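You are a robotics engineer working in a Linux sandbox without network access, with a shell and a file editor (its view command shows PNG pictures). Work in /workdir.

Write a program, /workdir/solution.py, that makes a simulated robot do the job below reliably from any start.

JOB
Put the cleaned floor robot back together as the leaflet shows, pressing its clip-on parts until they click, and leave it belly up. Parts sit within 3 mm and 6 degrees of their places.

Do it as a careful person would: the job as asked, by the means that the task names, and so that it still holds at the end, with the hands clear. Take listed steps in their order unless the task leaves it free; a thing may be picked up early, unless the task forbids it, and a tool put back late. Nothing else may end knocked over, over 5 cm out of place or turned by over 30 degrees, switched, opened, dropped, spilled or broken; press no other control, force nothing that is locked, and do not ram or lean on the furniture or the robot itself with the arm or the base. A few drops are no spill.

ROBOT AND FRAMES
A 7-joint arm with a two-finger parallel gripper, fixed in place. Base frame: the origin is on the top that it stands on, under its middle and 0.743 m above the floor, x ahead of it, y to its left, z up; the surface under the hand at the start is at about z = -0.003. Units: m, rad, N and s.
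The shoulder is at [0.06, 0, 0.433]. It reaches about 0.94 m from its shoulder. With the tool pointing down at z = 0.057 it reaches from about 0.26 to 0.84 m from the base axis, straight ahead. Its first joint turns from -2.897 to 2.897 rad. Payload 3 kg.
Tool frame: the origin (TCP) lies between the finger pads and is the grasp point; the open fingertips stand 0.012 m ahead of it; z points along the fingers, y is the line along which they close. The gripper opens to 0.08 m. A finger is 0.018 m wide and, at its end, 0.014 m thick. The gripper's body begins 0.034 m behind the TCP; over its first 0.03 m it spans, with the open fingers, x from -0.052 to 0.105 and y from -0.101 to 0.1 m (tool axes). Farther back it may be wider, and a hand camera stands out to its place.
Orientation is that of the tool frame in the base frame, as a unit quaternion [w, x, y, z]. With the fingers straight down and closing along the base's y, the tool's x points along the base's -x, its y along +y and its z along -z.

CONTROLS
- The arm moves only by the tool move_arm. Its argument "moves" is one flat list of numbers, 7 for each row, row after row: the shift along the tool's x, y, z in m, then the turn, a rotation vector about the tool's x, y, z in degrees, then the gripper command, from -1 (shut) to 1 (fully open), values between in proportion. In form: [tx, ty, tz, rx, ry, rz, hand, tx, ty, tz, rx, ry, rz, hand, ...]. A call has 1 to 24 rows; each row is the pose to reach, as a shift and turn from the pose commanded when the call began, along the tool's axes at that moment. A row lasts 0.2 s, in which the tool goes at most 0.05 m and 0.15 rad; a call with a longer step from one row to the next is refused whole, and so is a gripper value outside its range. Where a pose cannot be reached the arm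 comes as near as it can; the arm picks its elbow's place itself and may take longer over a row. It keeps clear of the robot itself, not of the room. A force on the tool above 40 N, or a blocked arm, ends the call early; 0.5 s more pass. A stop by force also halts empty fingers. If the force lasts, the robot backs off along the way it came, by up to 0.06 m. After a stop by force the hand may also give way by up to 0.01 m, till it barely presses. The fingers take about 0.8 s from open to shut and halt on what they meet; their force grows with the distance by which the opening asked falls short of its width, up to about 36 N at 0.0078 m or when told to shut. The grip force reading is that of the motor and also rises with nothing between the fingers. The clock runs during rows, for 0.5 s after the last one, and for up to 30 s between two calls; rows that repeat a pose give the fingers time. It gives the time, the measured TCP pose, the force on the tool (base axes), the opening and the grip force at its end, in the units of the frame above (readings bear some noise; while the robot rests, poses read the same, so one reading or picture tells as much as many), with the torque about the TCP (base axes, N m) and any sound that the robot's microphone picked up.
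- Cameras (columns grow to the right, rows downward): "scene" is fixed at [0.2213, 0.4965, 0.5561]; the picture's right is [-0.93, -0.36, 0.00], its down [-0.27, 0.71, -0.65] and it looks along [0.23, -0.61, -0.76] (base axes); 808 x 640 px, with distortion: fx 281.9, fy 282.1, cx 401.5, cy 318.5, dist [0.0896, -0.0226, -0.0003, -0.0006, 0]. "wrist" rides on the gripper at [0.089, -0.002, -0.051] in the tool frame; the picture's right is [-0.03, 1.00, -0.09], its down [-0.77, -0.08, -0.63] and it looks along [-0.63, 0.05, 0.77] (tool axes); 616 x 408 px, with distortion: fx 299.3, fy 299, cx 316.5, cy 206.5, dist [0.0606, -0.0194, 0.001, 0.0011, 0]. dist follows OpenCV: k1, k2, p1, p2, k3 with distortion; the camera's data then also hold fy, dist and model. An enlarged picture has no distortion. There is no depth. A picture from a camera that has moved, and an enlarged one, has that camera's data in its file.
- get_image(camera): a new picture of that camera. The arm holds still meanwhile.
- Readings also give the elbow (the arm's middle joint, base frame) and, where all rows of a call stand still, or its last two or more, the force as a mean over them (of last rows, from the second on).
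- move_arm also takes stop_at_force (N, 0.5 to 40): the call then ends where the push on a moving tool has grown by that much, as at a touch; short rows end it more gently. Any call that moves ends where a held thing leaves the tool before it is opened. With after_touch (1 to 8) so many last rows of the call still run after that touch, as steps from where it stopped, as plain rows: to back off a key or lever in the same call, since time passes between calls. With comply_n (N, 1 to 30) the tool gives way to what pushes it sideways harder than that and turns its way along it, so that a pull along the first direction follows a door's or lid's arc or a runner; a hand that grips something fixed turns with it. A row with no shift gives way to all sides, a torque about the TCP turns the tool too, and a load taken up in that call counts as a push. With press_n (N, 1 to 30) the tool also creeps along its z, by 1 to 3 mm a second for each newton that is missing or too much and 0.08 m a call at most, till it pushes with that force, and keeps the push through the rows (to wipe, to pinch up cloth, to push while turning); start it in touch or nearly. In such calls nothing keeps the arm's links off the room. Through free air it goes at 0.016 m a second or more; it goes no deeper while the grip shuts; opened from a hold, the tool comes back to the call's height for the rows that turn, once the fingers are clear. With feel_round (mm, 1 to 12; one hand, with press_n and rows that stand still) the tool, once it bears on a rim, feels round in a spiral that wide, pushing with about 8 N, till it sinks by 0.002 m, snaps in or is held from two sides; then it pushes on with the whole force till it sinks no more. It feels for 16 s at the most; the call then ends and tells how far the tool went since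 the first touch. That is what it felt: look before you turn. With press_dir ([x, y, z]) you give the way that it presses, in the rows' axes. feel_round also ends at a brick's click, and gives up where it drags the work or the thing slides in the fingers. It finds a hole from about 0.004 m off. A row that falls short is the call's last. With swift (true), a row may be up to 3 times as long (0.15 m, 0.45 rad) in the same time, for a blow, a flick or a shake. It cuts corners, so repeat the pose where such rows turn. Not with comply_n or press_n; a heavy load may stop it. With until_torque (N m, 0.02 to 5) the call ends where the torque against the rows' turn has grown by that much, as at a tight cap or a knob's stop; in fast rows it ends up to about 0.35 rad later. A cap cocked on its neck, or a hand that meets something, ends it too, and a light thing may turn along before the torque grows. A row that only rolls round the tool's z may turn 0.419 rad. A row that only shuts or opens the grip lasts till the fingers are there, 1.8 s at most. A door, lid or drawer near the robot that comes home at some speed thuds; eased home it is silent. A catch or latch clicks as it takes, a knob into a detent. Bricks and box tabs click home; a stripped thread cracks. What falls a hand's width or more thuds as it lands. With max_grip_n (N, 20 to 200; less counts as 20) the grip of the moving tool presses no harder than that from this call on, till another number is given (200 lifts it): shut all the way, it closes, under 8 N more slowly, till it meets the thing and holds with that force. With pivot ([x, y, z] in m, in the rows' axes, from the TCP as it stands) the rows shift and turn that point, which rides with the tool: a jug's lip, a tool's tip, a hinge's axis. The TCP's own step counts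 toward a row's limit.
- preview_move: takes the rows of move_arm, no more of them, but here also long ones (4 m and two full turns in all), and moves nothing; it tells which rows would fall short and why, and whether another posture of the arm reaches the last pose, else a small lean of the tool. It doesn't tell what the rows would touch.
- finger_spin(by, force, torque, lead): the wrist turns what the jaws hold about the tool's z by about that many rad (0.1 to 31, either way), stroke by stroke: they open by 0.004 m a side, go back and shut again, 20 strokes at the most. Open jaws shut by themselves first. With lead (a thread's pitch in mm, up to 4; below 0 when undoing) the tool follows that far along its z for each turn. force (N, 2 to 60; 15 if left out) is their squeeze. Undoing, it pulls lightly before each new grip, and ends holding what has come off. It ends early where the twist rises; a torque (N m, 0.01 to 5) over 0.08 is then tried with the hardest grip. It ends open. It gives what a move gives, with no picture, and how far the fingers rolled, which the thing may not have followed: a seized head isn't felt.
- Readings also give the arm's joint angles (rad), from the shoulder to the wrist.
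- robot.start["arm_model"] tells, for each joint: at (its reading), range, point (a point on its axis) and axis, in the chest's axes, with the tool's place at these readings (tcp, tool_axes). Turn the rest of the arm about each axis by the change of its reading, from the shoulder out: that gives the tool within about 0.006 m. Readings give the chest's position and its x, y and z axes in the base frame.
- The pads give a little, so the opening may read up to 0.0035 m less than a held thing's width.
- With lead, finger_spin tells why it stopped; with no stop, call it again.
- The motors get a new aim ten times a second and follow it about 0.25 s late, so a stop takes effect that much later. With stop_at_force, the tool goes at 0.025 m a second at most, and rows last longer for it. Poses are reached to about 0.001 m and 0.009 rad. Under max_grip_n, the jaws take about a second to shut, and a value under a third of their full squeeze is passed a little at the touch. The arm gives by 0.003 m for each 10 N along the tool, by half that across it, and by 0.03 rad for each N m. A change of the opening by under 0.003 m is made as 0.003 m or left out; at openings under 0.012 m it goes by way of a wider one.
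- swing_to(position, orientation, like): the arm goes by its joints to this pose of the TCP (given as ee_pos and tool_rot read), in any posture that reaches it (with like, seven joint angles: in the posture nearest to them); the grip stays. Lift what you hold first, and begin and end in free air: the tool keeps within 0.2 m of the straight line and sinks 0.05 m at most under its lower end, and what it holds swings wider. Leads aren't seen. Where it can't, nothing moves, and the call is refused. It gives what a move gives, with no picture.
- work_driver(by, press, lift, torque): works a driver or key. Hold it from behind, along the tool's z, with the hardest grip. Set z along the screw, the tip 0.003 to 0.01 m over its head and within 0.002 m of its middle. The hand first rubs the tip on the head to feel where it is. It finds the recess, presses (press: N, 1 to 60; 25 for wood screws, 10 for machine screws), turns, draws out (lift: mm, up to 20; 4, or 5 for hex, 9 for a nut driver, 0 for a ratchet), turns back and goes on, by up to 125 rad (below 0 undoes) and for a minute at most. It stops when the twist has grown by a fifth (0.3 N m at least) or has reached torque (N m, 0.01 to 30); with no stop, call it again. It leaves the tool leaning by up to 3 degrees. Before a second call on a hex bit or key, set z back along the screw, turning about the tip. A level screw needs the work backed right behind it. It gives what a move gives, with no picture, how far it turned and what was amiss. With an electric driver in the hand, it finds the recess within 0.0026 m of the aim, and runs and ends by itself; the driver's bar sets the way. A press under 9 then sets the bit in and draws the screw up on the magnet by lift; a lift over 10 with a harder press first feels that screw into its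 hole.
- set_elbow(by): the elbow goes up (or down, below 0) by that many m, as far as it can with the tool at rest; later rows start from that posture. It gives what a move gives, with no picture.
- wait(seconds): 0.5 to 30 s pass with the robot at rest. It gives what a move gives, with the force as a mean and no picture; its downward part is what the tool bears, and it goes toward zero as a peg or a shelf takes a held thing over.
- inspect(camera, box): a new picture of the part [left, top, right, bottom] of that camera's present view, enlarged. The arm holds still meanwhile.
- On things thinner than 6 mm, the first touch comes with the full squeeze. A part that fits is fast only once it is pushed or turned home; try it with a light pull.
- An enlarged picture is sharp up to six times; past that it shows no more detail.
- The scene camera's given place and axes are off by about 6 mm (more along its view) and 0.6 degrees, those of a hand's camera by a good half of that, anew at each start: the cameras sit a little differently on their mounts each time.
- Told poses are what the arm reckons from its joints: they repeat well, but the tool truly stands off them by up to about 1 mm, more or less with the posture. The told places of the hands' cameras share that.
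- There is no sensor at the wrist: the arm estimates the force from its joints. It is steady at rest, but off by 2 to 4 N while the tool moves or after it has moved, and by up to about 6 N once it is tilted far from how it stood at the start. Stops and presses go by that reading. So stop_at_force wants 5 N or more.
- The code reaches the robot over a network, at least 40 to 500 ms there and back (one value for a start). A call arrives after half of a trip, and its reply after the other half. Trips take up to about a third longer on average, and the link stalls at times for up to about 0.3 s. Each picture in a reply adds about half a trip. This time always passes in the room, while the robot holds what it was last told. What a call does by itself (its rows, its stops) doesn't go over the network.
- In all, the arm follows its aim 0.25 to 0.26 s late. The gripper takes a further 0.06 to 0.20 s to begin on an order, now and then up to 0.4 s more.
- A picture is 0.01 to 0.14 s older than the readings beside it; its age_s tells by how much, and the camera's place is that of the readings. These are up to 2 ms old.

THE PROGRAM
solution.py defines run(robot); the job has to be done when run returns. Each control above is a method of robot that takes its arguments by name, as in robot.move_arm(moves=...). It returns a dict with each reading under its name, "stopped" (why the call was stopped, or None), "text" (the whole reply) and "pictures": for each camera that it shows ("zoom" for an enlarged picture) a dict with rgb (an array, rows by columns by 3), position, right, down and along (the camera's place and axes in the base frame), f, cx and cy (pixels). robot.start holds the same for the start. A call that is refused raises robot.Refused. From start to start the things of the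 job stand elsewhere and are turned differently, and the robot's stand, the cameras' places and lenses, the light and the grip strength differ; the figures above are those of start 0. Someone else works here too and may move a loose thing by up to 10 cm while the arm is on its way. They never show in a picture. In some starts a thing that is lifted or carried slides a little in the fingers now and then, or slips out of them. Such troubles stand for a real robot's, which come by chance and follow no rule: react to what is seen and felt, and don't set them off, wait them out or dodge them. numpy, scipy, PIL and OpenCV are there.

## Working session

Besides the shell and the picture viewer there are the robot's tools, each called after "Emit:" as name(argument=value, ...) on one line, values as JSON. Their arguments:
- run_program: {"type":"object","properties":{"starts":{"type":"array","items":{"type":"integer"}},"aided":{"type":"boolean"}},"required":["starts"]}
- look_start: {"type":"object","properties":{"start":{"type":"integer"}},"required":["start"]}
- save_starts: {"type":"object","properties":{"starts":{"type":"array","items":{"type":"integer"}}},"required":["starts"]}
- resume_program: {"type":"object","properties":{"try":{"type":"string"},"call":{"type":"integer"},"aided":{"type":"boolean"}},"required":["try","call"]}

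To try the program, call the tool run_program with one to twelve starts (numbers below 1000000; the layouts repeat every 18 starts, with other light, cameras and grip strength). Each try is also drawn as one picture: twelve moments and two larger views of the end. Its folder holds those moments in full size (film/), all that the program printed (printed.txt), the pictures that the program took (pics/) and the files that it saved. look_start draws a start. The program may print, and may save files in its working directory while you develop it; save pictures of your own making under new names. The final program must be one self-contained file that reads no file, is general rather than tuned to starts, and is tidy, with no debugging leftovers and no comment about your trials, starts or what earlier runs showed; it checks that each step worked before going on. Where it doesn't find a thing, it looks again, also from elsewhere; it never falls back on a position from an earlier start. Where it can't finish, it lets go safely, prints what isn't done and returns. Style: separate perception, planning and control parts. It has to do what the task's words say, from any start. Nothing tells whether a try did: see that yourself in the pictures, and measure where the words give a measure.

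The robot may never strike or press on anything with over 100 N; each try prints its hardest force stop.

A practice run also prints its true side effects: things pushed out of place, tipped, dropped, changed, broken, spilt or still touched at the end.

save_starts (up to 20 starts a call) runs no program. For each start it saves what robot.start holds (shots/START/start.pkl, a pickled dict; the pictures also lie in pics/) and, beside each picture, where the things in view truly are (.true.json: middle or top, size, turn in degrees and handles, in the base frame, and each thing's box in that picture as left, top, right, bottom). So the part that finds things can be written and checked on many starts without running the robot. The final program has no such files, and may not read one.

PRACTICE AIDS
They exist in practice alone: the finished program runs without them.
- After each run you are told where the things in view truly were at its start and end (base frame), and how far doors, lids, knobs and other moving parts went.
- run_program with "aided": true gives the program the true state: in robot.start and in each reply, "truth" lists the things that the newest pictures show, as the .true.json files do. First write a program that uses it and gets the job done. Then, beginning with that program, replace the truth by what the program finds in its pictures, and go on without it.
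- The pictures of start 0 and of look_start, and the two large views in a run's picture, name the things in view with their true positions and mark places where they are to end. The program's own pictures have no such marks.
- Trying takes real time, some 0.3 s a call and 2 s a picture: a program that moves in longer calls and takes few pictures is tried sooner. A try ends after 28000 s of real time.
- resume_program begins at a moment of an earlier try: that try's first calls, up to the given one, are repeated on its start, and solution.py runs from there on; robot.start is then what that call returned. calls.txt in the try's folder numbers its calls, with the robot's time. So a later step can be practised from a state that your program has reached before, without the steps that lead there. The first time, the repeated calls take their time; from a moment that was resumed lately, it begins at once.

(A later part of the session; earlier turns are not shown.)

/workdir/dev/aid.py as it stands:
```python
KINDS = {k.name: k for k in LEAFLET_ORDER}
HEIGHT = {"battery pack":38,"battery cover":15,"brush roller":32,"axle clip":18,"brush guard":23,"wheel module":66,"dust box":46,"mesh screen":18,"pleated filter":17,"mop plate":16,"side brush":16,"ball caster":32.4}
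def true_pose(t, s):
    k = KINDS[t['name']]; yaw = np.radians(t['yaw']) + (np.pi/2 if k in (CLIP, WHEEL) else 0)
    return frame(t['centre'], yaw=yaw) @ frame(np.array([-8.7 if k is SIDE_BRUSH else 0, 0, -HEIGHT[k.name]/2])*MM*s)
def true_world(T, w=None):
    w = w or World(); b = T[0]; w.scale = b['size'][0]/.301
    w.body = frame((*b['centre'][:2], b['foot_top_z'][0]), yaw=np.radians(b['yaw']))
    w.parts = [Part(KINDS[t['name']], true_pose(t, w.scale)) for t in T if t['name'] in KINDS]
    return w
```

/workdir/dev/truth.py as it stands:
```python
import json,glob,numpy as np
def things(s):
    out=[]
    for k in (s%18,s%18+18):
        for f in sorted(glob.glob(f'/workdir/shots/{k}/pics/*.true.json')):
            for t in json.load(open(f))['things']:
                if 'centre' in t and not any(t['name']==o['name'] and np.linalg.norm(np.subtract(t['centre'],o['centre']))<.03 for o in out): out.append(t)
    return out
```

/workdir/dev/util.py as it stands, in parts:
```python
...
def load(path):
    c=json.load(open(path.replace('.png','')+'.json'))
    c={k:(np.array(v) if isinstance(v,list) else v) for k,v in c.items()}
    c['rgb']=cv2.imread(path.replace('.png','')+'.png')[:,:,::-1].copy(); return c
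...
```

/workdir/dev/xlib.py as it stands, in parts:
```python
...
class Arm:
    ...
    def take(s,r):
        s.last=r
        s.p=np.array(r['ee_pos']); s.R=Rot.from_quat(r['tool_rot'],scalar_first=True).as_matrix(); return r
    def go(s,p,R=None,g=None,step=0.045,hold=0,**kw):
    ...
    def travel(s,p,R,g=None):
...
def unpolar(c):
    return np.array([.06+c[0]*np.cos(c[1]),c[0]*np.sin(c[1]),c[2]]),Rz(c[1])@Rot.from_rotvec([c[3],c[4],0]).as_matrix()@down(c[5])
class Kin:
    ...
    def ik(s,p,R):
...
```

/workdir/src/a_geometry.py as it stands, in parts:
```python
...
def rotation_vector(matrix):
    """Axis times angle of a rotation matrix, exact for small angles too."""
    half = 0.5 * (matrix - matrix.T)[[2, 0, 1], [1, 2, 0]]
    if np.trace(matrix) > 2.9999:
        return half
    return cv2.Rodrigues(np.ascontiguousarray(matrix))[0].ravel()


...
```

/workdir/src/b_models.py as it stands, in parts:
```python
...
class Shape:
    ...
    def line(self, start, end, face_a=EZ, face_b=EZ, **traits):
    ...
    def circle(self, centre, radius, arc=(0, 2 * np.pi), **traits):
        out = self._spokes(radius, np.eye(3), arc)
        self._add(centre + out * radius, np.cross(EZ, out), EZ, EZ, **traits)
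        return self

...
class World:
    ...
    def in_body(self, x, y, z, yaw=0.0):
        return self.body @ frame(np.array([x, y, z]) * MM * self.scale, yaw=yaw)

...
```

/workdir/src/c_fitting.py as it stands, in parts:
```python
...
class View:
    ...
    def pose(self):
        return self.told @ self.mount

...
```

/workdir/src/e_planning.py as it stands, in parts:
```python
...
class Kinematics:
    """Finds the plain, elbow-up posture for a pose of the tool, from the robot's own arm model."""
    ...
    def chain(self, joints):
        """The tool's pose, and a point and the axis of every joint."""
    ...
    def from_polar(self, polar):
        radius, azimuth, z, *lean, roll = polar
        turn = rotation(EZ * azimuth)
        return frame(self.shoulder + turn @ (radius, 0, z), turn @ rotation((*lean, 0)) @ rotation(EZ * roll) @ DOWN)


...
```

```bash
cd /workdir; cut -c1-420 runs/011_start7/printed.txt
```

```text
(0.34, 0.17) [ 0.39  0.08 -0.35  2.89  0.17  0.18 -3.12] err 0.4 0.004 5.9 None
(0.28, 0.17) [ 1.8   0.1  -1.58  3.03  0.72  0.15 -3.48] err 1.0 0.003 8.4 None
(0.24, 0.16) [ 1.75  0.14 -1.44  3.03  0.96  0.17 -3.65] err 29.2 0.003 9.3 None
(0.18, 0.15) [ 1.75  0.14 -1.45  3.03  0.96  0.17 -3.65] err 89.2 0.004 10.3 None
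(0.18, 0.12) [ 1.67  0.12 -1.37  3.04  0.94  0.14 -3.64] err 97.0 0.004 11.2 None
(0.26, 0.16) [ 1.56  0.12 -1.25  3.03  0.95  0.14 -3.63] err 6.0 0.015 12.4 None
(0.34, 0.17) [ 1.28  0.23 -1.07  2.84  0.83  0.28 -3.6 ] err 0.7 0.010 13.5 None
(0.42, 0.3) [ 2.    0.4  -1.95  2.61  0.56  0.76 -3.4 ] err 0.6 0.007 15.3 None
swing [ 0.04 -0.35 -0.04  2.83 -0.02  0.66 -2.99] err 0.4 0.007 19.8 None
swing [ 0.8  -1.17 -1.04  3.03 -1.    1.22 -2.3 ] err 0.5 0.004 22.3 None
(0.26, 0.17) [ 0.83 -1.2  -1.1   3.03 -1.06  1.25 -2.27] err 123.2 0.004 23.3 None
(0.18, 0.15) [ 0.83 -1.2  -1.1   3.03 -1.06  1.25 -2.27] err 164.1 0.004 24.2 None
(0.15, 0.12) [ 0.83 -1.2  -1.1   3.03 -1.06  1.25 -2.27] err 205.3 0.004 25.2 None
(0.26, 0.16) [ 0.83 -1.2  -1.1   3.03 -1.06  1.25 -2.27] err 133.2 0.004 26.1 None
(0.34, 0.17) [ 0.83 -1.2  -1.1   3.03 -1.06  1.25 -2.27] err 146.8 0.004 27.0 None
{'stopped': None, 'text': "would fall short: row 3 (row 3: the arm would meet the robot's body; short by 0.3 m and 0.0 rad; no clear posture reaches the last pose from here)", 'would fall short': "row 3 (row 3: the arm would meet the robot's body; short by 0.3 m and 0.0 rad; no clear posture reaches the last pose from here)", 'truth': [{'name': 'floor robot body', 'centre': [0.403, 0.101, 0.037], 'size': [0.288, 0.28
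```

```bash
cd /workdir; cat > dev/p2.py <<'E'
exec(open('dev/meas.py').read()); exec(open('dev/aid.py').read())
from truth import things
st=pickle.load(open('shots/0/start.pkl','rb')); K=Kinematics(st); rng=np.array(st['arm_model']['range'])
def solve(pose,q,fix):
    q=np.array(q,float);E=np.ones(7);E[4]=0
    for _ in range(60):
        t,P,A=K.chain(q);e=np.r_[pose[:3,3]-t[:3,3],.3*rotation_vector(pose[:3,:3]@t[:3,:3].T)]
        if np.linalg.norm(e)<1e-4: return q
        J=np.r_[np.cross(A,t[:3,3]-P).T,.3*A.T]*E;d=J.T@np.linalg.solve(J@J.T+1e-4*np.eye(6),e);q=q+d*min(1,.2/abs(d).max())
for z in (.03,.1,.17,.22):
  for r in (.16,.2,.25,.3,.35):
    q=solve(K.from_polar([r,0,z,0,0,3.1]),[0,.4,0,2.5,2.6,-.1,-.5],4); print(z,r,q)
q=K.solve(K.from_polar([.33,0,.15,0,0,3.1]))
for q5 in np.arange(0,2.8,.3):
    q[4]=q5;q=solve(K.from_polar([.33,0,.15,0,0,3.1]),q,4);print(q)
for s in range(18):
    w=true_world(things(s)); print(s,[(k.name.split()[-1],round(float(np.hypot(*(w.in_body(x,y,0)[:2,3]-[.06,0]))),3)) for k in (BATTERY,ROLLER,CLIP,WHEEL,SIDE_BRUSH,CASTER) for x,y,_ in k.seats if np.hypot(*(w.in_body(x,y,0)[:2,3]-[.06,0]))<.325])
E
python3 dev/p2.py
```

```text
0.03 0.16 [ 0.77  0.72 -0.31  2.79  2.6   0.4   1.09]
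0.03 0.2 [ 0.5   0.68 -0.19  2.67  2.6   0.24  0.92]
0.03 0.25 [ 0.27  0.69 -0.07  2.53  2.6   0.08  0.8 ]
0.03 0.3 [ 0.1   0.72  0.05  2.37  2.6  -0.06  0.71]
0.03 0.35 [-0.03  0.78  0.14  2.2   2.6  -0.19  0.65]
0.1 0.16 [ 0.53  0.38 -0.2   2.89  2.6   0.14  0.92]
0.1 0.2 [ 0.28  0.39 -0.04  2.77  2.6   0.03  0.82]
0.1 0.25 [ 0.06  0.44  0.11  2.62  2.6  -0.09  0.74]
0.1 0.3 [-0.08  0.51  0.22  2.46  2.6  -0.21  0.68]
0.1 0.35 [-0.18  0.6   0.29  2.29  2.6  -0.32  0.63]
0.17 0.16 [-0.87  0.09  1.13  2.96  2.6  -0.16  0.83]
0.17 0.2 [-0.6   0.16  0.8   2.84  2.6  -0.22  0.76]
0.17 0.25 [-0.5   0.25  0.66  2.68  2.6  -0.3   0.7 ]
0.17 0.3 [-0.46  0.35  0.6   2.51  2.6  -0.39  0.66]
0.17 0.35 [-0.44  0.45  0.57  2.34  2.6  -0.47  0.61]
0.22 0.16 [-2.06  0.28  2.31  2.98  2.6  -0.41  0.81]
0.22 0.2 [-1.73  0.23  1.93  2.85  2.6  -0.43  0.75]
0.22 0.25 [-1.25  0.24  1.41  2.69  2.6  -0.47  0.69]
0.22 0.3 [-0.91  0.3   1.06  2.52  2.6  -0.53  0.65]
0.22 0.35 [-0.72  0.39  0.86  2.35  2.6  -0.6   0.61]
[ 0.    0.15  0.    2.91  0.    0.08 -3.1 ]
[ 0.25  0.16 -0.17  2.9   0.3   0.09 -3.31]
[ 0.54  0.18 -0.38  2.88  0.6   0.12 -3.53]
[ 0.89  0.23 -0.66  2.84  0.9   0.18 -3.75]
[ 1.28  0.38 -0.98  2.8   1.2   0.34 -3.95]
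[ 1.62  0.79 -1.24  2.77  1.5   0.74 -4.08]
[ 1.86  1.53 -1.31  2.78  1.8   1.45 -4.03]
[ 2.07  2.13 -1.19  2.82  2.1   1.99 -3.85]
[ 2.31  2.45 -0.95  2.86  2.4   2.26 -3.63]
[ 2.62  2.61 -0.61  2.89  2.7   2.39 -3.42]
0 [('pack', 0.239), ('roller', 0.319), ('brush', 0.235), ('brush', 0.228), ('caster', 0.184)]
1 [('brush', 0.273)]
2 [('pack', 0.31), ('module', 0.318), ('brush', 0.223), ('caster', 0.273)]
3 []
4 [('brush', 0.271)]
5 [('pack', 0.268), ('brush', 0.283), ('brush', 0.231), ('caster', 0.216)]
6 [('pack', 0.248), ('roller', 0.324), ('clip', 0.31), ('module', 0.311), ('brush', 0.279), ('brush', 0.198), ('caster', 0.198)]
7 [('pack', 0.297), ('brush', 0.233), ('caster', 0.249)]
8 [('pack', 0.258), ('brush', 0.269), ('brush', 0.228), ('caster', 0.203)]
9 [('brush', 0.296)]
10 [('pack', 0.294), ('brush', 0.221), ('caster', 0.248)]
11 [('pack', 0.261), ('brush', 0.284), ('brush', 0.217), ('caster', 0.209)]
12 [('brush', 0.267)]
13 [('pack', 0.245), ('roller', 0.321), ('brush', 0.244), ('brush', 0.228), ('caster', 0.193)]
14 [('brush', 0.258)]
15 [('brush', 0.266)]
16 [('pack', 0.247), ('roller', 0.322), ('clip', 0.318), ('module', 0.322), ('brush', 0.261), ('brush', 0.214), ('caster', 0.196)]
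17 [('brush', 0.265)]
```

```bash
cd /workdir; cp dev/xlib.py solution.py; cat >> solution.py <<'E'
def run(robot):
    np.set_printoptions(precision=2,suppress=True,linewidth=200)
    a=Arm(robot); K=Kin(robot.start['arm_model'],np.array(robot.start['chest position']))
    def rep(tag,p,R): print(tag,np.array(a.last['joint angles']),'err %.1f %.3f'%(1e3*np.linalg.norm(a.p-p),Rot.from_matrix(a.R.T@R).magnitude()),a.last['time_s'],a.last['stopped'],round(time.time()-t0,1))
    def sw(p,R,like):
        try: a.take(robot.swing_to(position=list(p),orientation=list(Rot.from_matrix(R).as_quat(scalar_first=True)),like=list(like))); rep('swing',p,R)
        except robot.Refused as e: print(e)
    t0=time.time()
    p,R=unpolar([.38,0,.19,0,0,1.5]); sw(p,R,K.ik(p,R)[0])
    p,R=unpolar([.22,0,.18,0,0,3.1]); sw(p,R,[-.6,.2,.8,2.8,2.6,-.25,.7])
    for r,z,ro in ((.2,.13,3.1),(.18,.11,3.1),(.16,.1,3.1),(.15,.1,3.1),(.18,.11,2.5),(.24,.12,1.57),(.24,.11,1.57),(.22,.11,1.57),(.3,.12,1.57),(.3,.17,1.57)):
        p,R=unpolar([r,0,z,0,0,ro]); a.travel(p,R); rep((r,z),p,R)
    p,R=unpolar([.38,0,.19,0,0,1.5]); sw(p,R,K.ik(p,R)[0])
    p,R=unpolar([.38,0,.13,0,0,1.5]); sw(p,R,K.ik(p,R)[0])
    for i in range(3): a.go(p,R); rep('again',p,R)
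    print(a.last['text'][:700])
E
```

```text
(no output)
```

Emit:
run_program(starts=[7], aided=true)

```text
start 7: the program ran to its end; ended at 31 s after 17 calls; force stops 0; side effects: none; picture: runs/012_start7/film.png
truly, at the start (base frame, m): floor robot body middle [0.403, 0.101, 0.037], turned -96.0 degrees; battery pack middle [0.22, -0.104, 0.018], turned -126.0 degrees; brush roller middle [0.538, 0.516, 0.015], turned -81.0 degrees; dust box middle [0.335, 0.496, 0.022], turned -157.0 degrees; mesh screen middle [0.422, -0.119, 0.009], turned 51.0 degrees; pleated filter middle [0.363, -0.259, 0.008], turned -12.0 degrees; battery cover middle [0.189, -0.284, 0.007], turned 19.0 degrees; brush guard middle [0.639, 0.437, 0.011], turned 118.0 degrees; axle clip middle [0.337, 0.557, 0.009], turned 35.0 degrees; wheel module middle [0.44, 0.296, 0.032], turned -112.0 degrees; side brush middle [0.315, 0.362, 0.008], turned -172.0 degrees; axle clip middle [0.466, 0.594, 0.001], turned 1.0 degrees; wheel module middle [0.341, -0.097, 0.032], turned 87.0 degrees; side brush middle [0.314, -0.184, 0.008], turned -49.0 degrees; ball caster middle [0.436, 0.361, 0.016], turned 44.0 degrees; mop plate middle [0.468, -0.267, 0.008], turned -83.0 degrees
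truly, at the end (base frame, m): floor robot body middle [0.403, 0.101, 0.037], turned -96.0 degrees; battery pack middle [0.22, -0.104, 0.018], turned -126.0 degrees; brush roller middle [0.538, 0.516, 0.015], turned -81.0 degrees; dust box middle [0.335, 0.496, 0.022], turned -157.0 degrees; mesh screen middle [0.422, -0.119, 0.009], turned 51.0 degrees; battery cover middle [0.189, -0.284, 0.007], turned 19.0 degrees; brush guard middle [0.639, 0.437, 0.011], turned 118.0 degrees; axle clip middle [0.337, 0.557, 0.009], turned 35.0 degrees; wheel module middle [0.44, 0.296, 0.032], turned -112.0 degrees; side brush middle [0.315, 0.362, 0.008], turned -172.0 degrees; axle clip middle [0.466, 0.594, 0.001], turned 1.0 degrees; wheel module middle [0.341, -0.097, 0.032], turned 87.0 degrees; side brush middle [0.314, -0.184, 0.008], turned -49.0 degrees; ball caster middle [0.436, 0.361, 0.016], turned 44.0 degrees; service mat middle [0.392, 0.109, -0.001], turned -103.0 degrees; leaflet middle [0.72, 0.119, 0.125], turned -103.0 degrees
swing [ 0.05  0.07 -0.04  2.78  0.02  0.29 -1.51] err 0.3 0.002 3.1 None 1.8
swing [-0.59  0.16  0.72  2.76  2.74 -0.28  0.57] err 0.1 0.005 7.6 None 4.3
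(0.2, 0.13) [ 0.14  0.26  0.14  2.85  2.39 -0.05  1.07] err 0.3 0.007 8.9 None 5.3
(0.18, 0.11) [ 0.41  0.34 -0.11  2.86  2.53  0.07  0.95] err 0.4 0.005 10.0 None 6.0
(0.16, 0.1) [ 0.52  0.38 -0.2   2.89  2.63  0.14  0.88] err 0.4 0.007 11.2 None 6.6
(0.15, 0.1) [ 0.51  0.37 -0.19  2.91  2.63  0.14  0.88] err 4.1 0.005 12.3 None 7.3
(0.18, 0.11) [ 0.31  0.34 -0.06  2.84  2.63  0.04  1.41] err 0.8 0.004 14.0 None 8.3
(0.24, 0.12) [-0.02  0.38  0.1   2.63  2.88 -0.14  1.91] err 0.4 0.003 16.2 None 9.9
(0.24, 0.11) [ 0.01  0.41  0.07  2.62  2.88 -0.11  1.92] err 0.6 0.004 17.3 None 10.5
(0.22, 0.11) [ 0.08  0.38  0.03  2.7   2.88 -0.06  1.94] err 0.8 0.014 18.4 None 11.2
(0.3, 0.12) [-0.09  0.46  0.16  2.45  2.85 -0.25  1.92] err 0.8 0.007 19.6 None 11.9
(0.3, 0.17) [-0.23  0.32  0.3   2.48  2.88 -0.37  1.87] err 0.6 0.004 20.8 None 12.9
swing [-0.03  0.07  0.03  2.78 -0.01  0.29 -1.49] err 0.4 0.002 26.3 None 16.0
swing [-0.02  0.3   0.01  2.74 -0.04  0.1  -1.46] err 0.4 0.002 27.6 None 17.0
again [-0.02  0.3   0.01  2.74 -0.04  0.1  -1.46] err 0.3 0.002 28.5 None 17.5
again [-0.02  0.3   0.01  2.74 -0.04  0.1  -1.46] err 1.1 0.002 29.4 None 18.0
again [-0.04  0.3   0.02  2.75 -0.04  0.09 -1.48] err 0.3 0.011 30.4 None 18.5
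time_s: 30.4
ee_pos: [0.44, 0.0, 0.1303]
tool_rot: [0.004, -0.684, 0.729, -0.001]
contact_force: [-1.0, -3.4, 0.2]
moment: [0.47, -0.18, 0.02]
width: 0.0799
grasp_force: 0.1
joint angles: [-0.035, 0.297, 0.023, 2.747, -0.044, 0.091, -1.477]
elbow: [0.2309, -0.0039, 0.711]
joints allow a turn about the tool's z of: [4.538, -2.967]
chest position: [0.0001, -0.0002, 0.4329]
chest axes: [[1.0, 0.0, 0.0], [0.0, 1.0, 0.0], [0.0, 0.0, 1.0]]
```

```bash
cd /workdir; cp dev/xlib.py solution.py; cat >> solution.py <<'E'
def run(robot):
    np.set_printoptions(precision=1,suppress=True,linewidth=200)
    a=Arm(robot); K=Kin(robot.start['arm_model'],np.array(robot.start['chest position']))
    p,R=unpolar([.38,0.2,.19,0,0,0]); a.take(robot.swing_to(position=list(p),orientation=list(Rot.from_matrix(R).as_quat(scalar_first=True)),like=list(K.ik(p,R)[0])))
    C=[p,R]; L=[]
    def step(tag,t=(0,0,0),w=(0,0,0),n=1,hold=0,**kw):
        t=np.array(t)*1e-3;w=np.array(w)*1e-3
        rows=[[*(t*k/n),*np.degrees(w*k/n),1] for k in range(1,n+1)];rows+=[rows[-1]]*hold
        a.take(robot.move_arm(moves=[float(x) for x in np.ravel(rows)],**kw))
        C[0]=C[0]+C[1]@t;C[1]=C[1]@Rot.from_rotvec(w).as_matrix(); log(tag)
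    def log(tag):
        L.append((tag,np.r_[R.T@(C[0]-p),Rot.from_matrix(R.T@C[1]).as_rotvec()]*1e3,np.r_[R.T@(a.p-p),Rot.from_matrix(R.T@a.R).as_rotvec()]*1e3,a.last['contact_force'],a.last['joint angles'],a.last['time_s']))
    log('sw')
    for i in range(3): a.take(robot.wait(seconds=1)); log('wait')
    for i in range(5): step('zero')
    for ax in (0,1):
        for sg in (1,-1):
            for i in range(7): step('xy'[ax],np.eye(3)[ax]*.2*sg)
    for ax in (2,0,1):
      for sg in (1,-1):
        for i in range(6): step('r'+'xyz'[ax],w=np.eye(3)[ax]*3*sg)
    for i in range(8): step('z3',(0,0,3))
    for i in range(3): step('up',(0,0,-20)); step('dn',(0,0,20),n=4)
    for i in range(3): step('up',(0,0,-20),hold=5); step('dnh',(0,0,20),n=4,hold=5)
    for i in range(3): step('up',(0,0,-20),hold=5); step('dnf',(0,0,20),n=10,stop_at_force=6)
    pickle.dump(L,open('fine.pkl','wb'))
E
```

```text
(no output)
```

Emit:
run_program(starts=[7], aided=true)

```text
start 7: the program ran to its end; ended at 114 s after 99 calls; force stops 0; side effects: none; picture: runs/013_start7/film.png
truly, at the start (base frame, m): floor robot body middle [0.403, 0.101, 0.037], turned -96.0 degrees; battery pack middle [0.22, -0.104, 0.018], turned -126.0 degrees; brush roller middle [0.538, 0.516, 0.015], turned -81.0 degrees; dust box middle [0.335, 0.496, 0.022], turned -157.0 degrees; mesh screen middle [0.422, -0.119, 0.009], turned 51.0 degrees; pleated filter middle [0.363, -0.259, 0.008], turned -12.0 degrees; battery cover middle [0.189, -0.284, 0.007], turned 19.0 degrees; brush guard middle [0.639, 0.437, 0.011], turned 118.0 degrees; axle clip middle [0.337, 0.557, 0.009], turned 35.0 degrees; wheel module middle [0.44, 0.296, 0.032], turned -112.0 degrees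; side brush middle [0.315, 0.362, 0.008], turned -172.0 degrees; axle clip middle [0.466, 0.594, 0.001], turned 1.0 degrees; wheel module middle [0.341, -0.097, 0.032], turned 87.0 degrees; side brush middle [0.314, -0.184, 0.008], turned -49.0 degrees; ball caster middle [0.436, 0.361, 0.016], turned 44.0 degrees; mop plate middle [0.468, -0.267, 0.008], turned -83.0 degrees
truly, at the end (base frame, m): floor robot body middle [0.403, 0.101, 0.037], turned -96.0 degrees; battery pack middle [0.22, -0.104, 0.018], turned -126.0 degrees; brush roller middle [0.538, 0.516, 0.015], turned -81.0 degrees; dust box middle [0.335, 0.496, 0.022], turned -157.0 degrees; mesh screen middle [0.422, -0.119, 0.009], turned 51.0 degrees; pleated filter middle [0.363, -0.259, 0.008], turned -12.0 degrees; battery cover middle [0.189, -0.284, 0.007], turned 19.0 degrees; brush guard middle [0.639, 0.437, 0.011], turned 118.0 degrees; axle clip middle [0.337, 0.557, 0.009], turned 35.0 degrees; wheel module middle [0.44, 0.296, 0.032], turned -112.0 degrees; side brush middle [0.315, 0.362, 0.008], turned -172.0 degrees; axle clip middle [0.466, 0.594, 0.001], turned 1.0 degrees; wheel module middle [0.341, -0.097, 0.032], turned 87.0 degrees; side brush middle [0.314, -0.184, 0.008], turned -49.0 degrees; ball caster middle [0.436, 0.361, 0.016], turned 44.0 degrees; mop plate middle [0.468, -0.267, 0.008], turned -83.0 degrees
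```

```bash
cd /workdir; python3 -c "import matplotlib" ; cat > dev/plot.py <<'E'
import numpy as np,cv2
def plot(series,out,tags=None,W=1500,H=150):
    im=np.full((H*len(series)+20,W,3),255,np.uint8)
    for k,(name,ys) in enumerate(series):
        lo=min(np.min(y) for y in ys);hi=max(np.max(y) for y in ys)+1e-9
        for y,c in zip(ys,[(200,0,0),(0,0,220),(0,150,0),(0,0,0)]):
            P=np.c_[60+np.arange(len(y))*(W-70)/len(y),k*H+H-8-(np.array(y)-lo)/(hi-lo)*(H-16)].astype(int)
            cv2.polylines(im,[P],False,c,1,cv2.LINE_AA)
            for q in P: cv2.circle(im,tuple(map(int,q)),2,c,-1)
        cv2.line(im,(0,k*H+H),(W,k*H+H),(0,0,0));cv2.putText(im,'%.1f'%hi,(0,k*H+14),0,.4,(0,0,0));cv2.putText(im,'%.1f'%lo,(0,k*H+H-4),0,.4,(0,0,0));cv2.putText(im,name,(0,k*H+H//2),0,.5,(0,0,0))
    if tags:
        for i,t in enumerate(tags):
            if i==0 or t!=tags[i-1]:
                x=int(60+i*(W-70)/len(tags));cv2.line(im,(x,0),(x,len(im)-20),(210,210,210));cv2.putText(im,t,(x,len(im)-5),0,.35,(0,0,0))
    cv2.imwrite(out,im)
E
python3 -c "
import sys;sys.path.insert(0,'dev')
from plot import *
import pickle,glob
L=pickle.load(open(sorted(glob.glob('runs/*/fine.pkl'))[-1],'rb'))
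C=np.array([l[1] for l in L]);M=np.array([l[2] for l in L]);F=np.array([l[3] for l in L])
plot([(n,[C[:,k],M[:,k]] if k!=2 else [M[:,2]-C[:,2]]) for k,n in enumerate('x y z rx ry rz'.split())]+[('F',list(F.T))],'v.png',[l[0] for l in L],H=130)
"
```

```text
Traceback (most recent call last):
  File "<string>", line 1, in <module>
    import matplotlib
ModuleNotFoundError: No module named 'matplotlib'
```

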